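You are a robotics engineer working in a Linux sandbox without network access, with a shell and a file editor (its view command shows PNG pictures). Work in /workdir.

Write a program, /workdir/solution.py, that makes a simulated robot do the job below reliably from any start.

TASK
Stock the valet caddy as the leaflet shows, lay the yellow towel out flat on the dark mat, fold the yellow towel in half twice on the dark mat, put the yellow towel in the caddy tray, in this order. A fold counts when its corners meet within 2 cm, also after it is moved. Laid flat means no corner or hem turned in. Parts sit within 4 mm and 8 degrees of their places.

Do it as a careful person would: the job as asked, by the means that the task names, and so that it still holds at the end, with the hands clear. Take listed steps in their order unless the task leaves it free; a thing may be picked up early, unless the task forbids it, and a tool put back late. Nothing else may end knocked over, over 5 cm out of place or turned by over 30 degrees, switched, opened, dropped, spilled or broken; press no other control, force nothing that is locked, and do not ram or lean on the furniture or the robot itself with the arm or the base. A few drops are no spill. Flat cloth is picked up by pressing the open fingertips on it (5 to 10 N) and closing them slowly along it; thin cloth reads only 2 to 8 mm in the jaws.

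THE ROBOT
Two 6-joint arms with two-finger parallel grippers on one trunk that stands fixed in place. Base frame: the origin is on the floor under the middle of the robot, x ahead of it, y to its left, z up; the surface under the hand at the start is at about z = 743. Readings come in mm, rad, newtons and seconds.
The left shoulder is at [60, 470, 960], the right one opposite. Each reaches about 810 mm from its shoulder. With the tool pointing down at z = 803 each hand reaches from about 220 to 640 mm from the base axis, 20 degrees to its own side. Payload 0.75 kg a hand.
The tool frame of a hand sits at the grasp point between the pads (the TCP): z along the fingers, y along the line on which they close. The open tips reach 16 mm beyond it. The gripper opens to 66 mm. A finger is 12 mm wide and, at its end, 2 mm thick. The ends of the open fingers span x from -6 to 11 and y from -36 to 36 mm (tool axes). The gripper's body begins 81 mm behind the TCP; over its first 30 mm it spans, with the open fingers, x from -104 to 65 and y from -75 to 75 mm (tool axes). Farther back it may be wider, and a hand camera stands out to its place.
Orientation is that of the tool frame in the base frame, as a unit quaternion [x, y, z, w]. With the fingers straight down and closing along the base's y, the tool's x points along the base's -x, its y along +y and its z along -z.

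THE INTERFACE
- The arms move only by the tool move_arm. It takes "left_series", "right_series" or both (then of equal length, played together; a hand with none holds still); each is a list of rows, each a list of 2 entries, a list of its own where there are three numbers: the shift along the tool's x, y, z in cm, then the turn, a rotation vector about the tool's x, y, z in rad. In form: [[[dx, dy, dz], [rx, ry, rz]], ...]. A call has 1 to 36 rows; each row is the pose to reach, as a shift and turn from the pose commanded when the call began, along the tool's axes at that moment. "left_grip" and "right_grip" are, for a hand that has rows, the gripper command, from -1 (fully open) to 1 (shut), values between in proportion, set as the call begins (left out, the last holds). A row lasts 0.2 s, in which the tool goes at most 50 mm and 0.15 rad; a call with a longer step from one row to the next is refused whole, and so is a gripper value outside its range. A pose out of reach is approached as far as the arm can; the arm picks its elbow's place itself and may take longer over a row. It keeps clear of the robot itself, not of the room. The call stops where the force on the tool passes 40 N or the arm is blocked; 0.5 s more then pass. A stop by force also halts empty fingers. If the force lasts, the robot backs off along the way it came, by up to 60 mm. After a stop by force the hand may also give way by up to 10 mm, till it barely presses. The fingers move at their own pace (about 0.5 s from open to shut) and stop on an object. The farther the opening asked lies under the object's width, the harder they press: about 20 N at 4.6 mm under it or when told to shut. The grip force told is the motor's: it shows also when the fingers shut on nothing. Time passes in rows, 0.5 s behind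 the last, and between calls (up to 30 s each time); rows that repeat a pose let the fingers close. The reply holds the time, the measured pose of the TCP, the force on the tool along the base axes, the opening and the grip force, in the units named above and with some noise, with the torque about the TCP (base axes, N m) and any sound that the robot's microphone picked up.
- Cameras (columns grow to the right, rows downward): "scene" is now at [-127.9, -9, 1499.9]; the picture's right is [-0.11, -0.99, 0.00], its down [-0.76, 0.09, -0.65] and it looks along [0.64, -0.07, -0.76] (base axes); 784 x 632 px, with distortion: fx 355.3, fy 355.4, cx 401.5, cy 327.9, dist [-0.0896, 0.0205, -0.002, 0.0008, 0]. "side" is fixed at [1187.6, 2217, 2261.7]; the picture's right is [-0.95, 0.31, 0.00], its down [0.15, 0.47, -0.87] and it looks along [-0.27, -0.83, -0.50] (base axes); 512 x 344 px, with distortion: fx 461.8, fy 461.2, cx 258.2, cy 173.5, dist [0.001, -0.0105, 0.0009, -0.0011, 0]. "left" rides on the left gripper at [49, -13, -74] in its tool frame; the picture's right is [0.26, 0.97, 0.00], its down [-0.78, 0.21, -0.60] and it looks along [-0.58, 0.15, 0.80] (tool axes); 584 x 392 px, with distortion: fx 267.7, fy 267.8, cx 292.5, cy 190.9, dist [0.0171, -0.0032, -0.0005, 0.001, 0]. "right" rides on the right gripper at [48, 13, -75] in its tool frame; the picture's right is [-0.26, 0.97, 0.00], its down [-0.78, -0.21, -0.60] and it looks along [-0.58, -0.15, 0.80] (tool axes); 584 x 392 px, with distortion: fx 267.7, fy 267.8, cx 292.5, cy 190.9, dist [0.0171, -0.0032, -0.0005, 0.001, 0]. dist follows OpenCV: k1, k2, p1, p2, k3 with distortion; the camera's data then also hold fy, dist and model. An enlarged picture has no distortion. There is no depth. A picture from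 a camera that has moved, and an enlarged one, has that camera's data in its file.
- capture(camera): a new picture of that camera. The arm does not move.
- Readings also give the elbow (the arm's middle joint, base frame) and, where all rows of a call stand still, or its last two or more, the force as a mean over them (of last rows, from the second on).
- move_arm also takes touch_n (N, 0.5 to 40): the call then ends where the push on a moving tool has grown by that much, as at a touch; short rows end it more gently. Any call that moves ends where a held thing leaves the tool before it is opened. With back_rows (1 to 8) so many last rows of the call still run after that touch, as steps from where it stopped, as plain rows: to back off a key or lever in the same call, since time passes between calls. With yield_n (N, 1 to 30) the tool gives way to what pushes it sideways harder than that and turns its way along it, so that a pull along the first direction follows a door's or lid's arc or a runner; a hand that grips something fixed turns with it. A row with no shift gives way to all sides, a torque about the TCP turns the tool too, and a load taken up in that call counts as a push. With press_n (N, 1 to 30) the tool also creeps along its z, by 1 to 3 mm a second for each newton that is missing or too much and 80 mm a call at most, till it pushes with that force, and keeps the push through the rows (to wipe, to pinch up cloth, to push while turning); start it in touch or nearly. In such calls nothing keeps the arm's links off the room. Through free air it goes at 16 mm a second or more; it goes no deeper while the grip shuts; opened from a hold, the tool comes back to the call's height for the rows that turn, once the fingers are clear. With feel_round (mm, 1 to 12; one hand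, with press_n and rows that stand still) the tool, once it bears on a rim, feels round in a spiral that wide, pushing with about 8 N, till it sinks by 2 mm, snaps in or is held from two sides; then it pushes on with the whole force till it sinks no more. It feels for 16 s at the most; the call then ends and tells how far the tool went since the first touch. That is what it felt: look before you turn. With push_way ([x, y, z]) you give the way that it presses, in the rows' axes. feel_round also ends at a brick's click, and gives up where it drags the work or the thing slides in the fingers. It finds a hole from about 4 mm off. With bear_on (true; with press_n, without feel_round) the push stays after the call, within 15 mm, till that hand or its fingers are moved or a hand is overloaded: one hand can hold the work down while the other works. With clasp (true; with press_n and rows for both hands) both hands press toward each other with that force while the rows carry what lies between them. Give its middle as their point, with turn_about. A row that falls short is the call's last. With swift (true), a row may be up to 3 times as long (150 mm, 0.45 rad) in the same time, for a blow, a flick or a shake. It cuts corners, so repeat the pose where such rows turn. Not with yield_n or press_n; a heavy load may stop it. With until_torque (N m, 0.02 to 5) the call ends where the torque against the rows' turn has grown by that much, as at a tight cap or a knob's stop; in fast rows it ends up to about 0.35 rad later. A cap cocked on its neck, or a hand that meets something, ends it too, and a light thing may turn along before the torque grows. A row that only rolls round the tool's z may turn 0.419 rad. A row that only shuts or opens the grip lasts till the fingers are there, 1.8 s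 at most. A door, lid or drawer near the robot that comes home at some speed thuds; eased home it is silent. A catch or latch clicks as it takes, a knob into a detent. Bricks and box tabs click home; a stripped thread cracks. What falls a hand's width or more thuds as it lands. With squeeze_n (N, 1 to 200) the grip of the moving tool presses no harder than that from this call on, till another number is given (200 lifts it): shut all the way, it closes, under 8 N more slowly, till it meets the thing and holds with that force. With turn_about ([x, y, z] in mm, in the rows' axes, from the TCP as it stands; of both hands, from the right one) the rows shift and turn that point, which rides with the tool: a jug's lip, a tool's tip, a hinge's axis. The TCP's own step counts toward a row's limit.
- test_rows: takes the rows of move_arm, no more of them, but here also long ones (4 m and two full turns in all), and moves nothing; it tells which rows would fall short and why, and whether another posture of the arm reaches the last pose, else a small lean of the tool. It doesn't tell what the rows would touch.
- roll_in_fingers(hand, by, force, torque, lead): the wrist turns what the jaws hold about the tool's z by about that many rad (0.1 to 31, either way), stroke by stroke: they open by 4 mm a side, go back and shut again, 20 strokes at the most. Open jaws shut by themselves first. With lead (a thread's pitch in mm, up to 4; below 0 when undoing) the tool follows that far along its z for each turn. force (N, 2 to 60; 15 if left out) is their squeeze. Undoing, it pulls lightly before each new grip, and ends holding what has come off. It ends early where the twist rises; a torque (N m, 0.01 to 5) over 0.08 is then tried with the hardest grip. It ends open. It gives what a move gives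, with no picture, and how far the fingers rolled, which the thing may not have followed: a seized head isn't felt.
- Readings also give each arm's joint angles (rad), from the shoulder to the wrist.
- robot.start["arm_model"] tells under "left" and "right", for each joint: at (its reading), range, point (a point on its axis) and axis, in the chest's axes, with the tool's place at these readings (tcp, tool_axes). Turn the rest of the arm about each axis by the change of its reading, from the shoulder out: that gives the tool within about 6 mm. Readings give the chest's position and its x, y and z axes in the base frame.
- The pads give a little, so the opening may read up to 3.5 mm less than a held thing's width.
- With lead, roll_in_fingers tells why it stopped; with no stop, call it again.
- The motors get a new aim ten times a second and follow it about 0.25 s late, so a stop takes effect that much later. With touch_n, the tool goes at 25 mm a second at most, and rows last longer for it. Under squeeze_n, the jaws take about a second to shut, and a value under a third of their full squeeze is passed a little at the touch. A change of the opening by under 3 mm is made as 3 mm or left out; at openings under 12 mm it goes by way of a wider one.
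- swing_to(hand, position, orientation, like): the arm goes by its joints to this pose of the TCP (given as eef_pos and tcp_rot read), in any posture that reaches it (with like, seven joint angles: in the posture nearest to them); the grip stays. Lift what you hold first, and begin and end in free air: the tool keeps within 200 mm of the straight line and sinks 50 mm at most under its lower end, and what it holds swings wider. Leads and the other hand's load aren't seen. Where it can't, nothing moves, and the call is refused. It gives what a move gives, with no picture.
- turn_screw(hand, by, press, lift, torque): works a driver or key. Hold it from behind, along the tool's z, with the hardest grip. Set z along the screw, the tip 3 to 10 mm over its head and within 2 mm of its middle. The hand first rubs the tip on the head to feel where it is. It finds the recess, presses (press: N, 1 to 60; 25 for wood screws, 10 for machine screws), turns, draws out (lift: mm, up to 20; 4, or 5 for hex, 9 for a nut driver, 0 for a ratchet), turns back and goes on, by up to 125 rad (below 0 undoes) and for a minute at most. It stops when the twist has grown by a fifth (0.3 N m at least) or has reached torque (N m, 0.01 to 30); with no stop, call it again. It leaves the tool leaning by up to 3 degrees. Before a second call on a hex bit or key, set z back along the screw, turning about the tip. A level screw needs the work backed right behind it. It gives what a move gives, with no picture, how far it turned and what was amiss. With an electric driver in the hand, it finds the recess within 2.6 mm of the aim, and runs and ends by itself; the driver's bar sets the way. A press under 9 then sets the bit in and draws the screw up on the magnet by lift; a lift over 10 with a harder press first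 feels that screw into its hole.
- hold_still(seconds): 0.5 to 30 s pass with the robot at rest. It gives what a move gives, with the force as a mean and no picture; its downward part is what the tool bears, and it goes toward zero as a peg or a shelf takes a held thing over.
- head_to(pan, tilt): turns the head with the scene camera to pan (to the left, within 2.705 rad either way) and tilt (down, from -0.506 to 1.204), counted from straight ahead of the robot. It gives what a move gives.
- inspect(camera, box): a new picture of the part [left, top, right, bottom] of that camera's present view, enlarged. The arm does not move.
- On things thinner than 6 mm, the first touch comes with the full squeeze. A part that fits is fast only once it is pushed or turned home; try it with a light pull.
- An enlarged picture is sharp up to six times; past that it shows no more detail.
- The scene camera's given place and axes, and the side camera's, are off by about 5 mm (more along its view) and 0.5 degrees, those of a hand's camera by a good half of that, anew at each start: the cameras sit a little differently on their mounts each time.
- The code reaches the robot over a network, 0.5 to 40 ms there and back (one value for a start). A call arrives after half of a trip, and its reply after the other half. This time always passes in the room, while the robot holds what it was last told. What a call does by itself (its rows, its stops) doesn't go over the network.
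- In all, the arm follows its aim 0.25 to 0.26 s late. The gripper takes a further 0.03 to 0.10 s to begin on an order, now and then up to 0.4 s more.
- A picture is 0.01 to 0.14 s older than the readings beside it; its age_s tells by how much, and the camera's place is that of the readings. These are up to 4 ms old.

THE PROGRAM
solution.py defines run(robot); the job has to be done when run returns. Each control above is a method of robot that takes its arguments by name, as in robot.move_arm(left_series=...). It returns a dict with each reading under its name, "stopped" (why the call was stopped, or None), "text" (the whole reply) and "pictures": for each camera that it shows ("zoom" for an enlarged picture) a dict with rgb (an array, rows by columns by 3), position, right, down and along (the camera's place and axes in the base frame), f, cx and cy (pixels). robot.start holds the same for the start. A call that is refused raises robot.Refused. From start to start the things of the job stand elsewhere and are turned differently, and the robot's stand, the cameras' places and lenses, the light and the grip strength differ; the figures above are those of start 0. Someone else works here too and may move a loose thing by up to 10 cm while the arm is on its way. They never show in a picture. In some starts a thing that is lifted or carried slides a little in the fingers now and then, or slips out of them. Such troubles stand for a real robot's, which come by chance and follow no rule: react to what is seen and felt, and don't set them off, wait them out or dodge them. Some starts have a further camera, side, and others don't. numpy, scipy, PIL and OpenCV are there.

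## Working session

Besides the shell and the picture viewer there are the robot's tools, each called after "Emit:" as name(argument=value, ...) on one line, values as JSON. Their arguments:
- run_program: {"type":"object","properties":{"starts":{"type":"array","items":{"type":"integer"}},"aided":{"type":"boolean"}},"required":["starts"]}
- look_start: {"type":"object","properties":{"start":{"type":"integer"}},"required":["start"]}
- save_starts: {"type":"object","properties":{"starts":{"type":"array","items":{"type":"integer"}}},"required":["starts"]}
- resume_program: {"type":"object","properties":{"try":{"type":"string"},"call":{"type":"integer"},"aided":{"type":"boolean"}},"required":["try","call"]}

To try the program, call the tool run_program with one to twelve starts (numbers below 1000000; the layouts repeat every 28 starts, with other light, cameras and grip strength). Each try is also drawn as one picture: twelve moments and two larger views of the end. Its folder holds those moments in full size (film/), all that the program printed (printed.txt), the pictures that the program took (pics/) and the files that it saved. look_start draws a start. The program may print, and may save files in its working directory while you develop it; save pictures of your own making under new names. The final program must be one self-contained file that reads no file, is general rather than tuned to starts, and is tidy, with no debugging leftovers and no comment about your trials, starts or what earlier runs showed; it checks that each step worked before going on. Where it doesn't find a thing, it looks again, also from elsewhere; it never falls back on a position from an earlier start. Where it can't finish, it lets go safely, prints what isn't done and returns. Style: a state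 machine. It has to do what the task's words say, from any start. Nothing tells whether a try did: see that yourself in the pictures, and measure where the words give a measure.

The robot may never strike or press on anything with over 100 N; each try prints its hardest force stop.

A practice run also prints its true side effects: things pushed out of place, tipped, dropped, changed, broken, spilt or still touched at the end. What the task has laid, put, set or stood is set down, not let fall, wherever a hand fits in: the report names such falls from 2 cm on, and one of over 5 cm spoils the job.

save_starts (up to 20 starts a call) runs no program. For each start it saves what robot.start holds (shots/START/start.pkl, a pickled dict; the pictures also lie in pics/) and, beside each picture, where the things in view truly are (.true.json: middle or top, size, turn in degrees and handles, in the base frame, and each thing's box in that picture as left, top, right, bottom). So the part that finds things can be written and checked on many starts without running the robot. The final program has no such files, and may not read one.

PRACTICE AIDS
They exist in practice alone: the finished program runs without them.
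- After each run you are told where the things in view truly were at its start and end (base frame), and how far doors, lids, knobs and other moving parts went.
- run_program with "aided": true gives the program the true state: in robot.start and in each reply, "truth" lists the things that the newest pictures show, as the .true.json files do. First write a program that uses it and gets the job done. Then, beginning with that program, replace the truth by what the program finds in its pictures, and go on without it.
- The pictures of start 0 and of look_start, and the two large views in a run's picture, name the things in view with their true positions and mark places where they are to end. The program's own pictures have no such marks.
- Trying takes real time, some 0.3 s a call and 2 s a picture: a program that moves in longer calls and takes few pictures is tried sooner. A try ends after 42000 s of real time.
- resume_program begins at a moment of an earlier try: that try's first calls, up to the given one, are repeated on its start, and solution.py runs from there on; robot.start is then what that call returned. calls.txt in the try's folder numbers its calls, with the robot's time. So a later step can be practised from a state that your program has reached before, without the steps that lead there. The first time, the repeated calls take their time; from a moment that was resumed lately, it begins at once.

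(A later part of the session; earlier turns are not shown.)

```bash
cd /workdir; cat exp/full.py dev/hooks.py dev/b.sh dev/x.sh dev/dry2.py; echo ------; cat exp/x8.py | head -70
```

```text
def VARIANT(job): return (int(abs(job.rig.left.offsets[0]) * 1e7) + 5 * getattr(job, 'cycle', 0)) % 120
BUDGET = 6000
def examine(job,arm,tag,feel=True):
    rig=job.rig; c=np.array(refresh_truth()['yellow towel']['own_corners'])
    try:
        if fold_dist(c).max()>70: return
        q=job.towel.quad(); n=length(q-c[:,:2].mean(0)).argmin(); outs=[unit(q[n]-q[n-s]) for s in (1,3)]; out=unit(sum(outs))
        rig.rest(rig.other(arm))
        for way,slant in ((out,0.),(out,.6),(unit(3*outs[0]+outs[1]),.7),(unit(outs[0]+3*outs[1]),.7))[:4 if feel else 1]:
            with suppress(Trouble):
                v=peer(rig,arm,q[n],way,slant); refresh_truth(); keep('peer',v,p=q[n],outward=way,outs=outs,slant=slant,stage=tag)
        if not feel: return
        zs=[]
        for d in (32,20,14,8):
            place=pinch_place(arm,q[n]-d*sum(outs),out,MAT_Z+7,arm.azimuth(q[n]),stroke=40*out if d==32 else STILL) if d==32 else place.with_tip(at(q[n]-d*sum(outs),place.tip[2]))
            if d==32: press_down(rig,arm,place,0.)
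            else:
                rig.go({arm:[arm.place.shifted(22*UP),place.shifted(22*UP),place.shifted(12*UP)]},speed=50,pause=2)
                rig.move({arm:arm.place.with_tip(place.tip+2*UP)},speed=40,pause=2); land(rig,arm)
            trace('FEEL',tag,d,np.round(arm.place.tip,1).tolist(),arm.place.lean,arm.force[2])
        lift_off(rig,[arm]); towel('felt_'+tag)
    except Trouble as t: trace('no examine',t)
def run_job(job, state):
    global STACK_GRASP, STACK_INSET
    job.cycle = 0
    while True:
        try:
            v=VARIANT(job); STACK_GRASP=(36.,48.)[v%2]; STACK_INSET=(80.,58.)[v//2%2]
            if state is State.DONE: job.cycle += 1; state = State.FIND_TOWEL
            if _time.time() - Dev.cur.t0 > BUDGET - {State.DRAW_OUT:2100,State.SPREAD:1200,State.FOLD_ONCE:600}.get(state,0) and state.value < State.STOW.value: return
            trace('==', state.name)
            if job.caddy: save_job(job)
            state = getattr(job, state.name.lower())()
        except Exception as trouble:
            trace('TROUBLE' if isinstance(trouble, Trouble) else 'CRASH', trouble if isinstance(trouble, Trouble) else _tb.format_exc()[-700:].replace('\n', ' '))
            job.failures[state] += 1
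            if sum(job.failures.values()) > 20: return
            try: job.let_go()
            except Trouble as t: trace('TROUBLE letting go', t); job.rig.stay(job.rig.arms, 3, opening=40.)
            if state.value >= State.FOLD_ONCE.value: job.cycle += 1
            if state.value >= State.FIND_TOWEL.value or job.failures[State.FIND_PARTS] >= 2:
                state = State.FIND_TOWEL; job.feet = {}
            elif state in (State.HAND_OVER, State.SEAT_PART, State.CHECK_STOCK):
                state = State.FIND_CADDY
def main(robot): run_job(Job(robot),State.CALIBRATE)
run=guarded(main)
# ---- development hooks
import pickle as _pickle, time as _time, os as _os, traceback as _tb
class Dev:
    cur=None; first=0
    def __init__(s,robot):
        s._r=robot; s.start=robot.start; s.Refused=robot.Refused; s.n=0; s.t=robot.start.get('time',0); s.t0=_time.time()
        s.f=open('log.txt','w'); s.T={}; s.calls=open('calls.pkl','wb'); Dev.cur=s; s._note('start',{},robot.start); s.k=0; s.pics=[]
        _os.makedirs('dbg',exist_ok=True)
    def _note(s,name,kw,r):
        for t in r.get('truth') or []: s.T[t['name']]=t
        s.t=r.get('time',s.t)
        _pickle.dump((s.n,name,kw,{k:v for k,v in r.items() if k!='pictures'}),s.calls); s.calls.flush()
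    def __getattr__(s,name):
        def call(**kw):
            s.n+=1; r=getattr(s._r,name)(**kw); s._note(name,kw,r)
            extra=[l for l in r['text'].split('\n') if any(w in l for w in ('stopped','reach','sound','heard','left the','slip','thud','click')) and 'as much as was asked' not in l]
            if extra and name!='test_rows': trace('   !',name,' | '.join(extra)[:260])
            return r
        return call
def _fmt(a):
    if isinstance(a,np.ndarray): return str(np.round(a.astype(float),1 if np.abs(a).max(initial=0)>5 else 2).tolist()).replace(' ','')
    if isinstance(a,(float,np.floating)): return '%.2f'%a
    if isinstance(a,(list,tuple)): return '['+','.join(_fmt(x) for x in a)+']'
    return str(a)
def trace(*a):
    s=Dev.cur; print(f'[{s.n+Dev.first} {s.t:.0f}s {_time.time()-s.t0:.0f}r]',*[_fmt(x) for x in a],file=s.f,flush=True)
def keep(tag,obj=None,**kw):
    """saves views (as png + pickle) or other objects"""
    s=Dev.cur; s.k+=1; base=f'dbg/{s.k:03d}_{tag}'
    def pack(o):
        if isinstance(o,View):
            d=dict(o.__dict__); d['rgb']=cv2.imencode('.png',o.rgb)[1]; d['free']=cv2.imencode('.png',o.free.astype(np.uint8))[1]
            return ('View',{k:v for k,v in d.items() if k in('rgb','free','origin','axes','lens','distortion','size','joints','eye')})
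        if isinstance(o,(Frame,Place)): return (type(o).__name__,dict(o.__dict__))
        if isinstance(o,Arm): return o.name
        if isinstance(o,(list,tuple)): return [pack(x) for x in o]
        if isinstance(o,dict): return {pack(k):pack(x) for k,x in o.items()}
        return o
    _pickle.dump(dict(obj=pack(obj),truth=dict(s.T),n=s.n,**pack(kw)),open(base+'.pkl','wb'))
def refresh_truth():
    s=Dev.cur; s.capture(camera='scene'); return s.T
def snap(tag,c,h):
    """scene zoom for my own eyes"""
    s=Dev.cur; v=View(s.start['pictures']['scene']) if 'scene' in s.start['pictures'] else getattr(s,'_sv',None) if '_sv' in s.__dict__ else None
    if v is None: v=s._sv=View(s.capture(camera='scene')['pictures']['scene'])
    P=np.array([[c[0]+a*h[0],c[1]+b*h[1],c[2]+e*h[2]] for a in (-1,1) for b in (-1,1) for e in (-1,1)])
    uv=v.project(P); lo=np.maximum(uv.min(0),0); hi=np.minimum(uv.max(0),[783,631])
    z=View(s.inspect(camera='scene',box=[int(lo[0]),int(lo[1]),int(hi[0]),int(hi[1])])['pictures']['zoom']); keep(tag,z); return z
def guarded(fn):
    def run(robot):
        d=Dev(robot)
        try: fn(d)
        except Exception: trace('CRASH',_tb.format_exc()[-900:]); print('CRASH',_tb.format_exc()[-200:])
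        trace('end')
    return run
def report(part):
    if not Dev.cur.T: return
    T=refresh_truth(); t=T['valet caddy']; F=Frame(np.array(t['centre'][:2]),math.radians(t['yaw']))
    trace('RESULT',part.colour,F.local(T[part.name]['centre']),T[part.name]['centre'][2],T[part.name]['tilt'],t['centre'])
def towel(tag=''):
    T=refresh_truth(); t=T['yellow towel']; c=np.array(t['own_corners'])
    trace('TOWEL',tag,c,'open',t['lies_open'],'top',t['top_z'],{k:v for k,v in t.items() if k not in('name','centre','corners','top_z','own_corners','lies_open','box')})
    return c
def save_job(job,name='job'):
    rig=job.rig
    d=dict(start={k:v for k,v in Dev.cur.start.items() if k!='pictures'},arms=[dict(offsets=a.offsets,mount=a.mount,lag=a.lag,gains=a.gains) for a in rig.arms],
           mat=(job.mat.origin,job.mat.yaw),caddy=(job.caddy.origin,job.caddy.yaw) if job.caddy else None,n=Dev.cur.n,first=Dev.first)
    _pickle.dump(d,open(name+'.pkl','wb')); trace('SAVED',name)
def scene(mat,tag,z=800.,h=(260,330,80)): return snap(tag,at(mat.origin+[0,40],z),h)
def jaws(rig,arm,tag='jaws'):
    if not Dev.jaws: return
    u,w=(292+(35 if arm.name=='left' else -35)*0,150)
    z=rig._true_view(arm,Dev.cur.inspect(camera=arm.name,box=[u-110,w-100,u+110,w+120])['pictures']['zoom']); keep(tag,z)
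Dev.jaws=True
def fold_dist(c):
    d=length(c[:,None]-c[None]); return np.round(d[np.triu_indices(4,1)])
def closeup(rig,arm,p,tag='close',half=45):
    try:
        pl=arm.viewpoints(p,260,HOVER_Z-20)[0]; rig.travel(arm,pl,height=HOVER_Z,opening=FULL_OPENING,pause=2)
    except (Trouble,IndexError) as t: trace('no closeup',t); return
    v=rig.look(arm); P=np.array(p)+half*np.array([[1,1,0],[1,-1,0],[-1,1,0],[-1,-1,0],[0,0,.6]]); keep(tag,rig.enlarge(arm,v,P),p=p)
#!/bin/bash
# b.sh exp1 exp2 ... : concatenates experiments and builds
cd /workdir; rm -f /tmp/exp.py; for f in "$@"; do cat exp/$f.py >> /tmp/exp.py; done; python3 dev/build.py /tmp/exp.py
#!/bin/bash
# x.sh RUN CALL exp : builds a resumed experiment
cd /workdir/dev; python3 mkres.py $1:$2; cd ..; dev/b.sh res x $3; date
"""dry2.py [-v] [-f] layouts.. : kinematic dry run of the towel states (-f: from the flat towel on)"""
from mock import *
import lib,traceback
g=vars(lib); nop=lambda *a,**k:None
g.update(towel=lambda *a:np.zeros((4,3)),scene=nop,jaws=nop,snap=nop,closeup=nop,fold_dist=lambda *a:np.zeros(6),refresh_truth=nop,examine=nop,trace=lambda *a:print(*a) if '-v' in sys.argv else None,has_cloth=lambda *a:True)
def rect(c,w,h,a=0.): return Frame(np.array(c,float),a).world(np.array([[1,1],[-1,1],[-1,-1],[1,-1]])*[w/2,h/2])
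def dry(n):
    var=int(os.environ.get('VAR',4*(n%3))); g['VARIANT']=lambda j:var; off=np.array(eval(os.environ.get('OFF','0,0')),float)
    job=make(n); rig=job.rig; L,R=rig.arms; job.locate_caddy=lambda *a:rig.rest(R)
    lc,sk=job.lower_corner,job.seek_towel
    def meet(arm,edge,inset):
        rig.polys=[rect(edge.world([-75,0])+off/3+[25*(rig.state=='FOLD_AGAIN'),0],160,span(rig)+42,edge.yaw)]
        return lc(arm,edge,inset)
    def seek():
        if rig.state=='TURN_TOWEL': rig.polys=[rect(job.left_at+off/3,320,163)]
        return sk()
    job.lower_corner,job.seek_towel=meet,seek
    st=State.FIND_TOWEL; c=job.mat.world([110,370]); rig.polys=[c+np.array([[-160,0],[-60,-100],[80,-70],[80,70],[-60,100]])]; seq=[]
    spot=job.on_mat_near(EASY_REACH)
    if '-f' in sys.argv: rig.polys=[rect(spot+off,320,320)]; job.left_at=spot; job.towel=1; job.spreads=2; job.smoothed=True
    try:
        while st is not State.DONE and len(seq)<24:
            rig.state=st.name; rig.taut=268
            if st is State.DOUBLE: h=L.place.tip[:2]; rig.polys=[h+np.array([[0,0],[-90,-290],[0,-380],[90,-290]])]; rig.taut=330
            if st is State.TAKE_SECOND: h=L.place.tip[:2]; rig.polys=[h+np.array([[0,0],[-215,-215],[0,-430]])]
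            if st is State.OPEN_OUT: rig.polys=[rect(job.free_near(EASY_REACH)+off,290,320)]
            if st is State.SPREAD: rig.polys=[rect(spot+off,320,320)]
            if st is State.CHECK_TRAY: rig.polys=[rect(job.caddy.world(TRAY_MIDDLE),160,160,job.caddy.yaw)]
            seq.append(st.name); st=getattr(job,st.name.lower())()
        print(n,LAYOUTS[n][0],var,'ok',[s for s in seq if '[' in s],round(rig.maxlean,2))
    except Exception as e:
        tb=traceback.extract_tb(sys.exc_info()[2]); print(n,LAYOUTS[n][0],var,seq[-1],repr(e)[:150],[(f.name,f.lineno) for f in tb[1:5]])
    for k,v in rig.worst.items():
        if v[0]<{'floor':12,'hands':6,'deck':5,'parts':15}[k[0]]: print('    ',k,v)
    sys.stdout.flush(); return job
if __name__=='__main__':
    for n in [int(a) for a in sys.argv[1:] if a.isdigit()]: dry(n)
------
def ok(rig,places):
    call={}
    for arm,place in places.items():
        origin,axes,_=arm.forward(arm.joints+arm.lag); rows=[]
        for p in (place.shifted([0,150*arm.side,40]),place):
            j=arm.solve(p,slack=0.1)
            if j is None: return 'r'
            tcp,tool,_=arm.forward(j); rows.append([(axes.T@(tcp-origin)/10).tolist(),turn_of(axes.T@tool).tolist()])
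        call[arm.name+'_series']=rows
    t=rig.robot.test_rows(**call)['text']
    if 'fall short' not in t: return '.'
    if 'other arm' in t: return 'A'
    if len(seen)<2: seen.append(1); trace('MSG',t[:300].replace('\n',' '))
    return 'x'
seen=[]
def main(robot):
    job,rig,L,R=begin(robot)
    def P(x,y,yaw,t): return Place(np.zeros(3),yaw,t*heading(yaw)*np.sign(math.cos(yaw))).with_tip(np.array([x,y,752.]))
    ds=range(130,69,-10); trace('MAP',list(ds))
    for ny,t,fy,ft,dy in [(0,.3,0,0,0),(0,.45,0,0,0),(0,.6,0,0,0),(0,.75,0,0,0),(-.3,.6,0,0,0),(-.6,.6,0,0,0),(0,.6,0,.15,0),(0,.6,.3,0,0),(0,.6,-.3,0,0),(0,.6,0,0,30),(-math.pi,.45,0,0,0),(-math.pi,.6,0,0,0),(0,.6,math.pi,0,0)]:
        trace('MAP',ny,t,fy,ft,dy,''.join(ok(rig,{L:P(440-d,-30+dy,ny,t),R:P(440,-30,fy,ft)}) for d in ds),[round(hands_apart(P(440-d,-30+dy,ny,t),P(440,-30,fy,ft))) for d in ds])
run=guarded(main)
```

```bash
cd /workdir; cat src/50_handling.py; cat dev/mock.py
```

```text
# ---------------------------------------------------------------- handling the parts

HOVER_Z = 905.0     # the open fingers clear the bottles


def hand_points(opening):
    """Points on the fingers, the camera and the gripper's body, in the tool's axes."""
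    points = []
    for (z0, xs0, ys0), (z1, xs1, ys1) in zip(FINGER_SECTIONS, FINGER_SECTIONS[1:]):
        for share in np.linspace(0, 1, 5):
            xs, ys = (np.add(a, share * np.subtract(b, a)) for a, b in ((xs0, xs1), (ys0, ys1)))
            points += [[x, side * (opening / 2 + y), z0 + share * (z1 - z0)] for side in (1, -1)
                       for x in np.linspace(*xs, 3) for y in np.linspace(*ys, 3)]
    points += [[x, y, -62] for x in (35, 55, 75) for y in (-35, 0, 35)]
    points += [[x, y, -81] for x in np.linspace(-104, 65, 9) for y in np.linspace(-75, 75, 7)]
    return np.array(points + [[-104, y, z] for y in (-25, 0, 25) for z in (-105, -130, -150)])


def clearance(place, opening, standing):
    """How far the hand at a place stays from the robot's deck and the standing parts."""
    points, body = place.world(hand_points(opening)), place.world(BODY_POINTS)
    gaps = [np.maximum(body[:, 0] - DECK_X, body[:, 2] - DECK_Z) - 10]
    for shape, foot in standing:
        apart, above = length(points[:, :2] - foot[:2]), points[:, 2] - foot[2]
        gaps += [np.maximum(apart - shape.radius, above - shape.height + shape.cap),
                 np.maximum(apart - shape.top_radius, above - shape.height)]
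    return np.concatenate(gaps).min()


@dataclass
class Load:
    """How an upright part sits in the fingers: its foot in the tool's axes, and how far the
    tool leans along its heading."""
    part: Part
    foot: np.ndarray
    pitch: float

    @classmethod
    def planned(cls, part, pitch):
        return cls(part, part.shape.grip * np.array([math.sin(pitch), 0.0, math.cos(pitch)]), pitch)

    @property
    def shape(self):
        return self.part.shape

    @property
    def axis(self):
        return -np.array([math.sin(self.pitch), 0.0, math.cos(self.pitch)])

    @property
    def opening(self):
        return 2 * self.shape.radius + 11

    def place(self, foot, yaw):
        """The tool's place with the part upright on this foot."""
        place = Place(np.zeros(3), yaw, self.pitch * heading(yaw))
        return place.shifted(foot - place.world(self.foot))


def ranked_grips(arm, loads, foot, standing):
    """Pairs of load and tool place for a part standing on this foot, the best first."""
    found = []
    for load, roll in itertools.product(loads, np.arange(-2.6, 2.61, 0.13)):
        place = load.place(foot, arm.azimuth(foot) + roll)
        gap = clearance(place, load.opening, standing)
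        found.append((min(gap, 8) + 0.3 * min(gap, 25) - 20 * abs(load.pitch) - 0.7 * abs(roll), load, place))
    spare = at(10 * heading(arm.azimuth(foot)), 50.0)
    for _, load, place in sorted(found, key=lambda entry: -entry[0]):
        if arm.reaches(place, place.shifted(spare)):
            yield load, place


def best_grip(rig, arm, loads, foot, standing):
    for load, place in itertools.islice(ranked_grips(arm, loads, foot, standing), 60):
        if foot[0] > DECK_X + 90 or rig.allows(arm, place.shifted([-4.0, 0.0, 0.0])):
            trace('  grip gap', clearance(place, load.opening, standing), 'pitch', load.pitch, 'roll', place.yaw - arm.azimuth(foot))  # dev
            return load, place
    raise Trouble(f"the {arm.name} hand does not reach {np.round(foot)}")


def grips(part):
    return [Load.planned(part, pitch) for pitch in (0.0, 0.12, -0.12, 0.25, -0.25, 0.4, -0.4)]


def measure_held(view, tool, load, play):
    """The load as the hand's picture shows it, however far it has slid along its axis and
    within some play across it; None if the part's edges do not show."""
    def changed(values, slide):
        foot = load.foot - (slide + values[3]) * load.axis + [values[0], values[2], 0.0]
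        return replace(load, foot=foot, pitch=load.pitch + (values[0] - values[1]) / load.shape.height)

    def edges(moved):
        return part_edges(load.shape, tool.world(moved.foot), tool.axes @ moved.axis, view.origin)

    spans = [play, 2.5, play / 3, 3.5]
    fits = [(*fit_edges(view, lambda values: edges(changed(values, slide)), spans, load.part.colour), slide)
            for slide in (0, 6, -6, 12, 18, 24, 30, 36)]
    values, contrast, slide = max(fits, key=lambda fit: fit[1] * (1 - 0.005 * abs(fit[2])))
    trace('  held', values, slide, contrast)  # dev
    return replace(changed(values, slide), pitch=load.pitch) if contrast > 0.2 else None


def felt_load(arm):
    """The load as the fingers' opening tells it: as it was, slid down to its cap, or gone."""
    load, shape = arm.load, arm.load.shape
    if abs(arm.width - 2 * shape.radius) < 7:
        return load
    if abs(arm.width - 2 * shape.top_radius) < 6:
        slide = max(shape.height - shape.cap + load.foot @ load.axis, 0.0)
        return replace(load, foot=load.foot - slide * load.axis)
    return None


def feel_load(arm):
    arm.load = felt_load(arm)
    if arm.load is None:
        raise Trouble("a part is not in the fingers")


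def check_load(rig, arm, play=1.2):
    """Makes sure that the part is still in the fingers, and takes in how it sits there."""
    feel_load(arm)
    view = rig.look(arm)
    keep('held', view, tool=arm.place, load=(arm.load.foot, arm.load.pitch, arm.load.shape.height), part=arm.load.part.name)  # dev
    arm.load = measure_held(view, arm.place, arm.load, play) or arm.load
    return view


def pick_up(rig, arm, part, foot, loads, standing):
    """Takes an upright part, after a close look for it, and lifts it a little."""
    for _ in range(3):
        load, place = best_grip(rig, arm, loads, foot, standing)
        hover = arm.within_reach(place.at_height(HOVER_Z))
        rig.travel(arm, hover, height=HOVER_Z + 30, opening=load.opening, pause=2)
        view = rig.look(arm)
        xy, sure = find_parts([view], [part], foot[:2] - 110, foot[:2] + 110)[part]
        keep('hover', view, part=part.name, foot=foot)  # dev
        seen = measure_standing(view, part, at(xy, foot[2])) if sure > 0.35 else None
        trace(part.colour, 'seen', sure, xy - foot[:2], None if seen is None else seen - foot)  # dev
        if seen is None:
            break
        moved, foot = length(seen - foot), seen
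        if moved < 15:
            return grasp(rig, arm, load, foot, place.yaw)
    raise Trouble(f"the {part.name} is not where it was")


def grasp(rig, arm, load, foot, yaw):
    place = load.place(foot, yaw)
    above = place.at_height(foot[2] + load.shape.height + TIP + 10)
    rig.go({arm: above}, speed=80, pause=3)
    rig.settle(arm, above, within=2.0)
    if rig.move({arm: place}, touch_n=14, pause=2) and arm.place.point[2] > place.point[2] + 8:
        rig.go({arm: above}, speed=80)
        raise Trouble("the fingers met something on the way down")
    rig.settle(arm, place, within=2.0, tries=2)
    rig.stay([arm], 3, opening=0.0)
    up = UP @ arm.place.axes
    arm.load = Load(load.part, arm.place.local(foot) * [1, 0, 1], math.atan2(-up[0], -up[2]))
    trace('  shut', arm.width, arm.place.local(foot), up * 1000)  # dev
    rig.move({arm: arm.load.place(foot + 25 * UP, yaw)}, speed=80, pause=1)
    check_load(rig, arm, play=4.0)


def carry(rig, arm, foot, yaw, standing, lowest=BENCH_Z + 25):
    """Brings the held part's foot to a point, as low as the standing parts allow."""
    load, here = arm.load, arm.place
    start = here.world(load.foot)
    shares = np.linspace(0, 1, 40)
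    track = start + shares[:, None] * (foot - start)
    level = max(lowest, start[2], foot[2])
    for level in np.arange(level, BENCH_Z + 165, 15):
        places = [load.place(at(point, level), here.yaw + share * (yaw - here.yaw))
                  for point, share in zip(track, shares)]
        if (all(clearance(place, arm.width, standing) > 25 for place in places)
                and np.all(track[:, 0] > DECK_X + load.shape.radius + 20)
                and all(level > other[2] + shape.height + 22
                        or length(track[:, :2] - other[:2]).min() > shape.radius + load.shape.radius + 25
                        for shape, other in standing)):
            break
    path = [arm.within_reach(load.place(at(start, level), here.yaw)),
            arm.within_reach(load.place(at(foot, level), yaw)), load.place(foot, yaw)]
    trace('  carry at', level)  # dev
    for goal, speed in zip(path, (100, 180, 80)):
        goal = goal.shifted(goal.axes @ (load.foot - arm.load.foot))
        if length(goal.point - arm.place.point) > 6:
            stopped = rig.move({arm: goal}, speed=speed, pause=2)
            feel_load(arm)
            if stopped:
                raise Trouble(f"a carry ended early: {stopped}")


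def release(rig, arm):
    """Opens a little and draws the fingers straight up off the part."""
    load, arm.load = arm.load, None
    rig.stay([arm], 3, opening=load.opening - 2)
    here = arm.place
    rise = here.world(load.foot)[2] + load.shape.height + TIP + 15 - here.point[2]
    rig.go({arm: here.shifted(0.4 * rise * UP)}, speed=50)
    rig.go({arm: arm.within_reach(here.shifted(rise * UP))}, speed=100)
    rig.go({arm: arm.within_reach(here.at_height(HOVER_Z + 30))})


def set_down(rig, arm, spot, standing):
    """Stands the held part on a spot and lets go; returns its foot."""
    yaw = best_grip(rig, arm, [arm.load], spot, standing)[1].yaw
    carry(rig, arm, spot + 30 * UP, yaw, standing)
    check_load(rig, arm)
    rig.go({arm: arm.load.place(spot + 10 * UP, yaw)}, speed=50, pause=1)
    for _ in range(3):
        rig.move({arm: arm.load.place(spot - 3 * UP, yaw)}, touch_n=12, pause=2)
        foot = arm.place.world(arm.load.foot)
        trace('  set', foot - spot, arm.force)  # dev
        if foot[2] < spot[2] + 3:
            break
    release(rig, arm)
    return at(foot, spot[2])


def sink_into(rig, arm, hole, yaw):
    """Lowers the held part into a hole; tells whether it went in and down to the bottom."""
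    load, rim = arm.load, at(hole, BLOCK_Z)
    for height in (12, 6):
        rig.go({arm: load.place(rim + height * UP, yaw)}, speed=40, pause=3)
    rig.settle(arm, load.place(rim + 6 * UP, yaw), load.foot, within=0.8, tries=4)
    here = arm.place
    stopped = rig.move({arm: here.shifted(rim - 9 * UP - here.world(load.foot))}, touch_n=14, pause=2)
    trace('  enter', bool(stopped), arm.place.world(load.foot) - rim, arm.force)  # dev
    if arm.place.world(load.foot)[2] > BLOCK_Z - 4.5:
        return False
    for _ in range(3):
        stopped = rig.move({arm: load.place(at(hole, HOLE_Z), yaw)}, touch_n=14, pause=2)
        trace('  sink', bool(stopped), arm.place.world(load.foot) - rim, arm.force)  # dev
        if arm.place.world(load.foot)[2] < HOLE_Z + 6:
            break
    return arm.place.world(load.foot)[2] < HOLE_Z + 14


"""kinematic dry run: reach, clearances and exceptions only"""
from lib import *
import lib
S0=start(0)
class MockRig(Rig):
    def __init__(s):
        super().__init__(FakeRobot(S0)); s.polys=[]; s.maxlean=0; s.taut=1e9; s.standing=[]; s.worst={}; s.state=''
        for a in s.arms: a.width=66.
        s.pic={a:S0['pictures'][a.name] for a in s.arms}; s.eyes={a:a.eye(View(s.pic[a])) for a in s.arms}
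    def note(s,kind,v,info):
        k=(kind,s.state)
        if v<s.worst.get(k,(1e9,))[0]: s.worst[k]=(round(float(v)),info)
    def move(s,paths,speed=200.,opening=None,pause=0,**o):
        paths={a:p if isinstance(p,list) else [p] for a,p in paths.items()}
        ways=s._steps(paths,speed); now={a:a.place for a in s.arms}
        for ps in zip(*ways.values()):
            P={**now,**dict(zip(ways,ps))}; s.note('hands',hands_apart(*P.values()),[(np.round(p.tip).tolist(),round(float(p.yaw),2),np.round(p.lean,2).tolist()) for p in P.values()])
        for a,steps in ways.items():
            if opening is not None: a.width=max(opening,2.5)
            pl=[a.solve(q,slack=0.1) for q in steps]
            if any(j is None for j in pl): raise Trouble(f'way out of {a.name} reach {[(np.round(q.tip),q.yaw,q.lean) for q,j in zip(steps,pl) if j is None][0]}')
            for q in steps:
                info=(a.name,np.round(q.tip).tolist(),round(float(q.yaw),2),np.round(q.lean,2).tolist())
                if q.point[2]<900:
                    P=q.world(np.vstack([hand_points(a.width),BODY_POINTS]))
                    s.note('floor',q.world(np.vstack([BODY_POINTS,*[o[4:] for o in a.finger_outlines()]]))[:,2].min()-MAT_Z,info)
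                    s.note('deck',np.maximum(P[:,0]-DECK_X,P[:,2]-DECK_Z).min(),info)
                    if q.point[1]<-50: s.note('parts',min(np.maximum(length(P[:,:2]-f[:2])-r,P[:,2]-f[2]-h).min() for sh,f in s.standing for r,h in ((sh.radius,sh.height-sh.cap),(sh.top_radius,sh.height))),info)
            a.joints=pl[-1]; a.told_point,a.told_axes,_=a.forward(a.joints)
            s.maxlean=max(s.maxlean,*[length(q.lean) for q in steps])
        pull=max(0,span(s)-s.taut)*0.6; w=unit(s.right.place.tip-s.left.place.tip); s.left.force=pull*w; s.right.force=-pull*w
    def stay(s,arms,rows=1,opening=None,**o):
        for a in arms:
            if opening is not None: a.width=max(opening,2.5)
    def press(s,shifts,force,rows,opening=None,**o):
        s.move({a:a.place.shifted(at(v,0.)) for a,v in shifts.items()},opening=opening)
        for a in shifts: a.force=np.array([0,0,9.])
    def wait(s,t): pass
    def enlarge(s,a,v,*p): return v
    def allows(s,a,p): return True
    def look(s,a):
        v=View(s.pic[a]); v.origin,v.axes=a.camera(a.joints,s.eyes[a],a.offsets,a.mount); v.rgb=np.full_like(v.rgb,70)
        for P in s.polys:
            P=np.array(P,float); Q=np.vstack([np.linspace(p,q,20) for p,q in zip(P,np.roll(P,-1,0))])
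            cv2.fillPoly(v.rgb,[(v.project(at(Q,CLOTH_Z)).clip(-3000,3000)*8).astype(np.int32)],(220,190,40),cv2.LINE_AA,3)
        return v.behind([a.place.world(o) for o in a.finger_outlines()])
LAYOUTS=pickle.load(open('/workdir/dev/layouts.pkl','rb'))
def make(n):
    mat,c,yaw=LAYOUTS[n]
    job=Job(FakeRobot(S0)); job.rig=MockRig(); job.mat=Frame(np.array(mat,float),0.); job.caddy=Frame(np.array(c),yaw)
    job.layout=dict(zip(PARTS,np.vstack(list(HOLES.values())))); job.seated=list(PARTS); job.rig.standing=job.standing(); job.visits=Counter()
    return job
```

```bash
cd /workdir; cat exp/x7.py exp/x.py; cat dev/fl.py dev/uv.py dev/tl.py
```

```text
def main(robot):
    job,rig,L,R=begin(robot); Dev.jaws=False
    rig.rest(R)
    for (x,y),w,opening,force in (((490,30),LEFTWARD,24.,3.),((440,30),LEFTWARD,44.,3.),((400,30),LEFTWARD,24.,6.),((490,-20),AHEAD,16.,6.),((480,-50),AHEAD,32.,2.),((420,-35),AHEAD,44.,6.)):
        place=pinch_place(L,np.array([x,y],float),w,MAT_Z+8,-1.)
        hover(rig,{L:place},opening); rig.go({L:place.shifted(32*UP)},speed=60,pause=2)
        for h in (15,4): rig.move({L:L.place.with_tip(place.tip+h*UP)},speed=40,pause=2)
        rig.press({L:STILL},force,rows=8); z,f=L.place.tip[2],L.force[2]
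        rig.press({L:STILL},force,rows=7,opening=0.,squeeze_n=16); z2,f2=L.place.tip[2],L.force[2]
        rig.go({L:L.place.shifted(22*UP)},speed=60,pause=2)
        trace('ERR',opening,force,z,f,z2,f2,'width',L.width); snap('p',L.place.tip-10*UP,(50,50,25))
        rig.go({L:L.place.shifted(-15*UP)},speed=60); rig.stay([L],3,opening=opening+6); lift_off(rig,[L])
    rig.rest(L); snap('p',at([450,0],750.),(100,100,25)); towel('end')
run=guarded(main)
def begin(robot):
    job=resumed(robot,Job); T=refresh_truth()
    job.layout={p:job.caddy.local(T[p.name]['centre']) for p in PARTS}; job.seated=list(PARTS)
    for a in job.rig.arms: a.obstacles=job.standing()
    job.left_at=np.array(T['yellow towel']['centre'][:2]); job.towel=True; job.cycle=0
    return job,job.rig,*job.rig.arms
def VARIANT(job): return 0
def corners_now(tag=''): return towel(tag)
def peek(rig,arm,corner,outward,slant=0.6,tag='peer'):
    try:
        v=peer(rig,arm,corner[:2],outward,slant); refresh_truth(); keep(tag,v,p=corner[:2],outward=outward)
    except Trouble as t: trace('no peek',t)
def drag_spot(rig,arm,spot,shift,level,force=PRESS,way=None):
    way=unit(shift) if way is None else way
    place=pinch_place(arm,spot,way,level,arm.azimuth(spot),stroke=shift)
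    press_down(rig,arm,place,0.0); a=arm.place.tip
    rig.press({arm:shift},force,rows=3+int(length(shift)/8)); trace('DRAG',spot,shift,'landed',a,'went',arm.place.tip-a)
    rest=shift-(arm.place.tip-a)[:2]
    if length(rest)>2: rig.press({arm:rest},force,rows=3); trace('   more',arm.place.tip-a)
    lift_off(rig,[arm])
def scoop2(rig,arm,held,inward,layers,yaw,grasp=HEM_GRASP,step=None,tilt=0.):
    step=1.65*layers-0.9 if step is None else step
    middle = held - (grasp + SCOOP_OPENING - HEM_GRASP) / 2 * inward
    place=pinch_place(arm, middle, inward, MAT_Z + layers * LAYER / 2, yaw, tilt, held - middle, dip=step / (grasp + 6))
    trace('place',place.yaw,place.lean)
    return scoop(rig,arm,place,inward,grasp)
def top_view(job,tag='end'):
    for a in job.rig.arms: job.rig.rest(a)
    c=towel(tag); trace('FOLD',fold_dist(c)); T=Dev.cur.T['yellow towel']; snap('p',at(np.array(T['centre']),750.),(120,120,20))
def put_tips(rig,goals,tries=2,speed=30,**kw):
    for _ in range(tries):
        rig.go({a:a.place.with_tip(g) for a,g in goals.items()},speed=speed,pause=2,**kw)
    trace('ERR tips',*[a.place.tip-g for a,g in goals.items()])
def release_pat(rig,ways,see=lambda t:None):
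    arms=list(ways); base={a:a.place.tip for a in arms}
    rig.stay(arms,2,opening=16.); see('opened')
    put_tips(rig,{a:base[a]+at(8*ways[a],12.) for a in arms},1,opening=44.)
    put_tips(rig,{a:base[a]+at(31*ways[a],10.) for a in arms},1); see('over')
    put_tips(rig,{a:base[a]+at(38*ways[a],-2.) for a in arms},1)
    for a in arms: land(rig,a)
    see('patted')
    lift_off(rig,arms)
def take2(job,grasp,inset):
    rig,off=job.rig,{}
    corners,inward=job.towel.hem(NEAR_LEFT,NEAR_RIGHT)
    for arm in rig.arms: rig.rest(arm)
    for arm,corner,other in zip(rig.arms,corners,corners[::-1]):
        held=corner+(FRINGE+grasp)*inward+inset*unit(other-corner)
        off[arm]=Frame(corner,bearing(inward)).local(scoop2(rig,arm,held,inward,1,arm.side*math.pi/2,grasp,step=0.95))
    return inward,off
def fold1(job,G,inset,height,see=lambda t:None,xf=470.,extra=0.):
    rig=job.rig; L,R=rig.arms
    inward,off=take2(job,G,inset); towel('held')
    F=Frame(between_hands(rig),bearing(inward)); side=across(inward); width=span(rig)-3
    end=F.world([(xf-26-F.origin[0])/inward[0],0]); k=(157-G)/131
    P=lambda d,h: at(end-d*inward,MAT_Z+h)
    lead(rig,abreast(rig,[at(F.origin+10*inward,MAT_Z+70*k),P(207,135*k)],width,side),speed=90,pause=2); see('pulled')
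    lead(rig,abreast(rig,[P(130,130*k),P(130-55*k,105*k),P(130-90*k,75*k)],width,side),speed=90,pause=3)
    goals={}
    for a in rig.arms:
        guess=end+26*inward+a.side*160*side; v=rig.look(a)
        c=Outline([v],guess,200).corner_near(guess,[-inward,-a.side*side]); trace('ERR corner',a.name,guess,c,off[a])
        goals[a]=at(c+(extra-off[a][0])*inward+off[a][1]*side,MAT_Z+height)
    ex=length(goals[L]-goals[R])-width; goals={a:g-at(ex/2*a.side*side,0.) for a,g in goals.items()}
    lead(rig,{a:[g+at(-12*inward,28.),g+4*UP] for a,g in goals.items()},speed=70,pause=2)
    put_tips(rig,goals); see('placed')
    return inward
def fold2(job,arm,inset,ylim,see=lambda t:None,extra=0.,height=14.,tilt=0.,G=26.):
    rig=job.rig; rig.rest(rig.other(arm))
    (A,o),inward=job.towel.hem(FAR_LEFT,NEAR_LEFT); side=across(inward)
    held=scoop2(rig,arm,A+(FRINGE+G)*inward-inset*side,inward,2,0.,G,tilt=tilt); off=Frame(A,bearing(inward)).local(held); see('held')
    end=held+(SIDE-52)*inward
    if end[1]<ylim: end=end+(ylim-end[1])/inward[1]*inward
    P=lambda d,h: at(end-d*inward,MAT_Z+h); T={arm:tilt}
    lead(rig,{arm:[at(held+10*inward,MAT_Z+70),P(200,135)]},tilts=T,speed=90,pause=2); see('pulled')
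    lead(rig,{arm:[P(130,130),P(75,105),P(40,75)]},tilts=T,speed=90,pause=3); see('look')
    guess=end+26*inward+inset*side; v=rig.look(arm); keep('p',v)
    c=Outline([v],guess,200).corner_near(guess,[-inward,-side]); trace('ERR corner',guess,c,off)
    g=at(c+(extra-off[0])*inward+off[1]*side,MAT_Z+height)
    lead(rig,{arm:[g+at(-12*inward,28.),g+4*UP]},tilts=T,speed=70,pause=2)
    put_tips(rig,{arm:g}); see('placed'); jaws(rig,arm)
    return inward,c
def press_turn(rig,arm,shift,lean,rows,opening,force=PRESS,**kw):
    step=at(shift,0.)@arm.told_axes/10; turn=np.array([lean[1],-lean[0],0.])@arm.told_axes
    sh=[min(1.,r/(rows-1)) for r in range(1,rows+1)]
    call={'press_n':force,arm.name+'_series':[[(s*step).tolist(),(s*turn).tolist()] for s in sh],'push_way':(-UP@arm.told_axes).tolist(),'turn_about':[0,0,TIP],**kw}
    return rig._call(call,[arm],opening)
def tips(arm,inward):
    y=arm.place.axes[:,1]; y=y*np.sign(y[:2]@inward); return arm.place.tip-arm.width/2*y, arm.place.tip+arm.width/2*y
def scoop3(rig,arm,held,inward,thick,yaw,widths,most=0.5,tilt=0.,squeeze=16):
    dips=[min(math.asin(min(thick/(w+2),1)),most) for w in widths]; half=[w/2*math.cos(d) for w,d in zip(widths,dips)]
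    place=pinch_place(arm,held-half[0]*inward,inward,MAT_Z+thick/2,yaw,tilt,half[0]*inward,dip=dips[0]); trace('ERR place',place.yaw,place.lean)
    press_down(rig,arm,place,widths[0]); trace('ERR tips',*tips(arm,inward),arm.width)
    for k in range(1,len(widths)):
        press_turn(rig,arm,1.1*(half[k-1]-half[k])*inward,(dips[k]-dips[k-1])*inward,4,widths[k],squeeze_n=squeeze)
        trace('ERR tips',*tips(arm,inward),arm.width,arm.place.lean); jaws(rig,arm)
    rig.go({arm:arm.place.shifted(10*UP)},speed=50)
    return arm.place.tip[:2]
def stow_corner(job,corner,outward,depth,quarter,slide=25.,last=16.,squeeze=16):
    rig=job.rig; R=rig.right; held=corner-depth*outward
    place=pinch_place(R,held,across(outward),MAT_Z+1,bearing(outward)); trace('ERR place',place.yaw,place.lean)
    press_down(rig,R,place,FULL_OPENING); trace('ERR tips',*tips(R,across(outward))); jaws(rig,R)
    rig.press({R:STILL},PRESS,rows=7,opening=0.,squeeze_n=squeeze); rig.go({R:R.place.shifted(10*UP)},speed=50); jaws(rig,R)
    trace('FOLD',fold_dist(towel('held')),R.width)
    way=heading(job.caddy.yaw+math.pi/4+quarter*math.pi/2); turn=wrap(bearing(way)-bearing(outward)); drop=222-depth
    end=job.caddy.world(TRAY_MIDDLE)+(113-depth)*way; track=laying(end,way,drop,slide,last); high=HOLE_Z+BOTTLE.height+drop+40
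    lead(rig,{R:[at(held-20*outward,MAT_Z+.5*drop),at(held-.6*drop*outward,MAT_Z+drop),at(held-.6*drop*outward,high)]},speed=90)
    trace('FOLD',fold_dist(towel('hung')),R.width); snap('p',R.place.tip-90*UP,(90,110,110))
    lead(rig,{R:[at(track[0],high)]},{R:place.yaw+turn},speed=100); lead(rig,{R:track[:1]},pause=3); snap('p',R.place.tip-110*UP,(90,110,130))
    lead(rig,{R:track[1:]},speed=70); trace('FOLD',fold_dist(towel('in'))); jaws(rig,R)
    rig.stay([R],3,opening=50.); lift_off(rig,[R]); c=towel('tray'); trace('FOLD',fold_dist(c))
    closeup(rig,R,c.mean(0),'p',50); job.towel=scan(rig,[R],job.caddy.world(TRAY_MIDDLE),300); keep('p',job.towel.views[-1]); rig.rest(R)
def rel(tag,yaw=0.):
    T=refresh_truth(); c=np.array(T['yellow towel']['own_corners']); F=Frame(c[:,:2].mean(0),yaw)
    trace('REL',tag,np.round(np.c_[F.local(c),c[:,2]-c[:,2].min()]),fold_dist(c).max(),T['yellow towel']['lies_open']); return c
def relay(job,numbers,grasp,slide,shift=0.,squeeze=16,tag=''):
    rig=job.rig; R=rig.right
    job.towel=scan(rig,[R],job.left_at,330); corners,inward=job.towel.hem(*numbers); rel('before',job.towel.box()[0].yaw)
    held=np.mean(corners,0)+(FRINGE+grasp)*inward+shift*unit(corners[1]-corners[0])
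    place=scoop_place(R,held,inward,MAT_Z,4,R.azimuth(held),grasp=grasp)
    held=scoop(rig,R,place,inward,grasp); drop=SIDE/2-grasp
    lead(rig,{R:[at(held+20*inward,MAT_Z+.5*drop),at(held+.6*drop*inward,MAT_Z+drop),at(held+drop*inward,MAT_Z+drop+70)]},speed=90,pause=3)
    rel('hung',job.towel.box()[0].yaw); snap('p',R.place.tip-60*UP,(90,110,80))
    lead(rig,{R:laying(held,-inward,drop,slide,16.)},speed=70); let_lie(rig,{R:-inward})
    job.towel=scan(rig,[R],job.left_at,300); rel('after '+tag,job.towel.box()[0].yaw); v=job.towel.views[-1]
    keep('p',rig.enlarge(R,v,at(job.towel.quad(),750.),10))
from lib import *
I=lambda v:str(np.round(v).astype(int).tolist()).replace(' ','')
for r in runs(int(sys.argv[1])):
    last=None
    for k in kept(r,'scan'):
        t=k['truth'].get('yellow towel')
        if not t or t['lies_open']<0.945: continue
        o=Outline(k['obj'],k['around'])
        if len(o.cut_off()): continue
        c=np.array(t['own_corners'],float); q=o.quad(); c=c[[length(c[:,:2]-p).argmin() for p in q]]
        if last is not None and np.abs(c-last).max()<5: continue
        last=c
        blunt=[length(o.border-o.corner_near(q[i],[unit(q[i-1]-q[i]),unit(q[i-3]-q[i])])).min() for i in range(4)]
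        print(r[-3:],k['n'],t['lies_open'],'F' if o.is_flat() else '-','z'+I(c[:,2]-744),'diag'+I(length(c[:2]-c[2:])-444),'hem'+I([l for *_,l in o.hem_lacks()]),'cor'+I([l for *_,l in o.corner_lacks()]),'bl'+I(blunt),I(q.mean(0)))
"""uv.py RUN [starts]: corner offsets per step. u toward the open long side, v toward the open end (outward positive)"""
import sys,re,glob,numpy as np,math
run=sys.argv[1]; starts=sys.argv[2:] or sorted((d.split('start')[1] for d in glob.glob(f'/workdir/runs/{run}_start*')),key=int)
f=lambda d:'(%d,%d,%d)'%tuple(np.round(d)) if len(d)==3 else '(%d,%d)'%tuple(np.round(d))
for s in starts:
    order=None; out=[]; laid=None; frame=0; st=''
    for l in open(f'/workdir/runs/{run}_start{s}/log.txt'):
        if '== ' in l: st=l.split('== ')[1].strip()
        if 'LAID' in l: laid=float(l.split()[-2])
        if 'FRAME' in l: frame=float(l.split()[-1])
        if 'TROUBLE' in l and order is not None: out.append('!'+l.split('TROUBLE')[1].strip()[:40])
        m=re.search(r'TOWEL (\S+) (\[\[.*?\]\])',l)
        if '== FOLD_ONCE' in l:
            d=c[:,:2]-c[:,:2].mean(0); order=[int((d@w).argmax()) for w in ([1,-1],[-1,-1],[-1,1],[1,1])]; out.append('\n'+s+'@'+l[1:].split()[0]); laid=None; frame=0
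        if '== FIND_TOWEL' in l: order=None
        if not m: continue
        c=np.array(eval(m[2])); tag=m[1]
        if order is None: continue
        L=c[order]
        if np.linalg.norm(L[0]-L[1])>100: continue
        if np.linalg.norm(L[0]-L[3])>120:
            if tag not in('rough','fold1','turned','matched','held'): continue
            v=(L[0]-L[3])[:2]; v/=np.linalg.norm(v); u=np.array([-v[1],v[0]]); R=np.array([[*u,0],[*v,0],[0,0,1]])
            out.append(f'{tag} 2-1{f(R@(L[1]-L[0]))} 3-4{f(R@(L[2]-L[3])*[1,-1,1])}')
        else:
            if tag in('hang4',): continue
            a=laid if tag in('in','tray','felt_tray','tidied') else frame
            R=np.array([[-math.sin(a),math.cos(a),0],[math.cos(a),math.sin(a),0],[0,0,1]])
            out.append(f'\n   {tag} '+' '.join(f(R@(p-L[1])) for p in L[[0,2,3]]))
    if out: print(' '.join(out).lstrip('\n'))
"""tl.py RUN start... : short towel log"""
import sys,re,glob
run=sys.argv[1]; starts=sys.argv[2:] or sorted((d.split('start')[1] for d in glob.glob(f'/workdir/runs/{run}_start*')),key=int)
for s in starts:
    L=open(f'/workdir/runs/{run}_start{s}/log.txt').read().split('\n')
    i=next((k for k,l in enumerate(L) if '== FIND_TOWEL' in l),None)
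    if i is None: continue
    print('=====',s,[l for l in L if '] cal ' in l][0].split('cal ')[1].split(' ')[0] if any('] cal ' in l for l in L) else ''); out=[]
    for l in L[i:]:
        m=re.match(r'\[(\d+) (\d+)s \d+r\] (.*)',l)
        if not m: continue
        t=m[3].strip(); t=re.sub(r'(\d)\.0+(?=[,\] ]|$)',r'\1',t)
        if t.startswith('=='): out.append(f'\n{m[1]}:{t[3:]}' if 'FIND_TOWEL' in t or 'FOLD' in t or 'STOW' in t else f'{m[1]}:{t[3:]}')
        elif t.startswith('TOWEL scan'): out.append('open'+t.split('open')[1].split(' {')[0]+' z'+str([int(float(x)) for x in re.findall(r',([\d.]+)\]',t.split(' open')[0])]).replace(' ',''))
        elif t.startswith('measures'): out.append('M'+t.split(' ',2)[2])
        elif re.match('VARIANT|FOLD|TRAY|TROUBLE|CRASH',t) or 'force' in t and '!' in t: out.append(t[:150])
    print(' '.join(out).lstrip('\n'))
```

```bash
cd /workdir; python3 dev/uv.py 089 | cut -c1-330; for f in $(grep -l DRAG runs/*/log.txt); do echo $f; grep -E "DRAG|TOWEL" $f | cut -c1-170 | head -9; done | head -40
```

```text
200@533 rough 2-1(0,-2,15) 3-4(9,-10,16) fold1 2-1(7,-6,10) 3-4(11,-4,9) !the hands would meet 
200@912 rough 2-1(8,0,13) 3-4(13,-7,3) fold1 2-1(5,-2,9) 3-4(8,-4,0) !the hands would meet
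205@553 rough 2-1(8,-2,-4) 3-4(-4,-17,15) fold1 2-1(8,-3,-3) 3-4(0,-21,15) !the hands would meet !letting go the towel slipped out of the  
205@820 rough 2-1(-5,5,13) 3-4(13,2,14) fold1 2-1(-8,1,12) 3-4(13,-1,8) !the hands would meet
206@777 rough 2-1(-7,-11,15) 3-4(-1,5,14) fold1 2-1(0,-7,7) 3-4(0,5,11) !the hands would meet
212@457 rough 2-1(4,-10,13) 3-4(7,1,8) fold1 2-1(8,-10,8) 3-4(8,2,7) !the hands would meet 
212@870 rough 2-1(27,-7,8) 3-4(18,-3,10) fold1 2-1(25,-7,4) 3-4(25,-2,0) turned 2-1(24,13,4) 3-4(19,3,2) held 2-1(24,13,4) 3-4(19,3,12) 
   placed (-24,-5,-6) (-14,-26,13) (-35,-23,6) 
   rough (-22,-5,-6) (-9,18,2) (-27,-15,7) 
   fold2 (-23,-5,-3) (-10,20,2) (-27,-9,4) 
   felt_mat (-24,-5,-3) (-14,27,1) (-28,-4,3) 
   held3 (-24,-5,-3) (-13,27,2) (-27,-3,3) 
   in (-13,0,0) (10,26,0) (4,24,24) 
   tray (-13,0,1) (10,26,0) (8,26,23) 
   felt_tray (-13,1,2) (11,26,0) (12,30,15) !the towel does not lie folded in the tra
215@444 rough 2-1(-6,-1,15) 3-4(-3,2,14) fold1 2-1(-1,-4,11) 3-4(7,1,11) turned 2-1(-6,0,10) 3-4(-3,1,8) held 2-1(-6,0,10) 3-4(2,4,0) 
   placed (4,-2,-7) (-11,-32,8) (-13,-26,10) 
   rough (2,-2,-4) (-7,7,10) (-15,-9,9) 
   fold2 (1,-2,-3) (-7,11,7) (-19,-7,4) 
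   felt_mat (5,-7,-2) (-6,11,6) (-18,-8,5) 
   held3 (5,-7,-2) (-6,10,7) (-17,-8,5) 
   in (-10,-16,-4) (2,-2,8) (9,-22,3) 
   tray (-10,-16,-4) (2,-2,7) (9,-22,3) 
   felt_tray (-10,-16,-3) (3,1,6) (10,-19,4)
219@529 rough 2-1(-10,0,13) 3-4(12,-17,2) fold1 2-1(0,0,12) 3-4(12,-15,0) turned 2-1(-10,5,7) 3-4(14,-12,-1) held 2-1(-10,6,7) 3-4(6,-1,2) 
   placed (8,-7,-2) (5,-25,17) (-1,-26,15) 
   rough (8,-7,-2) (2,3,16) (-4,-7,12) 
   fold2 (7,-6,-2) (2,8,3) (-4,5,4) 
   felt_mat (7,-7,-2) (3,8,2) (-3,6,4) 
   held3 (4,-6,-2) (5,6,2) (1,3,3) 
   in (5,-12,-2) (19,-6,0) (19,-7,2) 
   tray (5,-12,-2) (19,-6,0) (19,-6,2) 
   felt_tray (5,-13,-1) (19,-6,1) (21,-7,3)
runs/052_start25/log.txt
[645 1044s 2r] TOWEL begin [[576.0,200.0,749.0],[564.0,-104.0,755.0],[262.0,-108.0,745.0],[263.0,207.0,744.0]] open 0.98 top 755.00 {}
[678 1098s 121r] TOWEL hangf [[286.0,215.0,772.0],[299.0,-91.0,777.0],[280.0,-99.0,1065.0],[281.0,216.0,1064.0]] open 0.07 top 1077.00 {}
[682 1103s 141r] TOWEL drawn [[308.0,210.0,744.0],[316.0,-87.0,744.0],[479.0,-103.0,868.0],[485.0,213.0,868.0]] open 0.60 top 881.00 {}
[689 1110s 170r] TOWEL placed [[307.0,210.0,744.0],[316.0,-87.0,744.0],[332.0,-100.0,753.0],[334.0,208.0,753.0]] open 0.51 top 765.00 {}
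[702 1134s 201r] TOWEL rough [[307.0,210.0,744.0],[316.0,-87.0,744.0],[325.0,-101.0,746.0],[329.0,210.0,746.0]] open 0.51 top 759.00 {}
[704 1138s 205r] TOWEL n [[307.0,210.0,744.0],[316.0,-87.0,744.0],[325.0,-101.0,746.0],[329.0,210.0,746.0]] open 0.51 top 759.00 {}
[716 1155s 246r] DRAG [340.3,198.7] [-22.0,0.0] landed [339.9,198.2,746.3] went [-13.4,0.0,-0.3]
[719 1158s 255r] TOWEL n [[307.0,210.0,744.0],[316.0,-87.0,744.0],[326.0,-104.0,745.0],[300.0,208.0,744.0]] open 0.49 top 759.00 {}
[731 1176s 291r] DRAG [311.3,196.7] [7.0,2.0] landed [313.3,195.3,746.1] went [5.8,-0.1,0.2]
```

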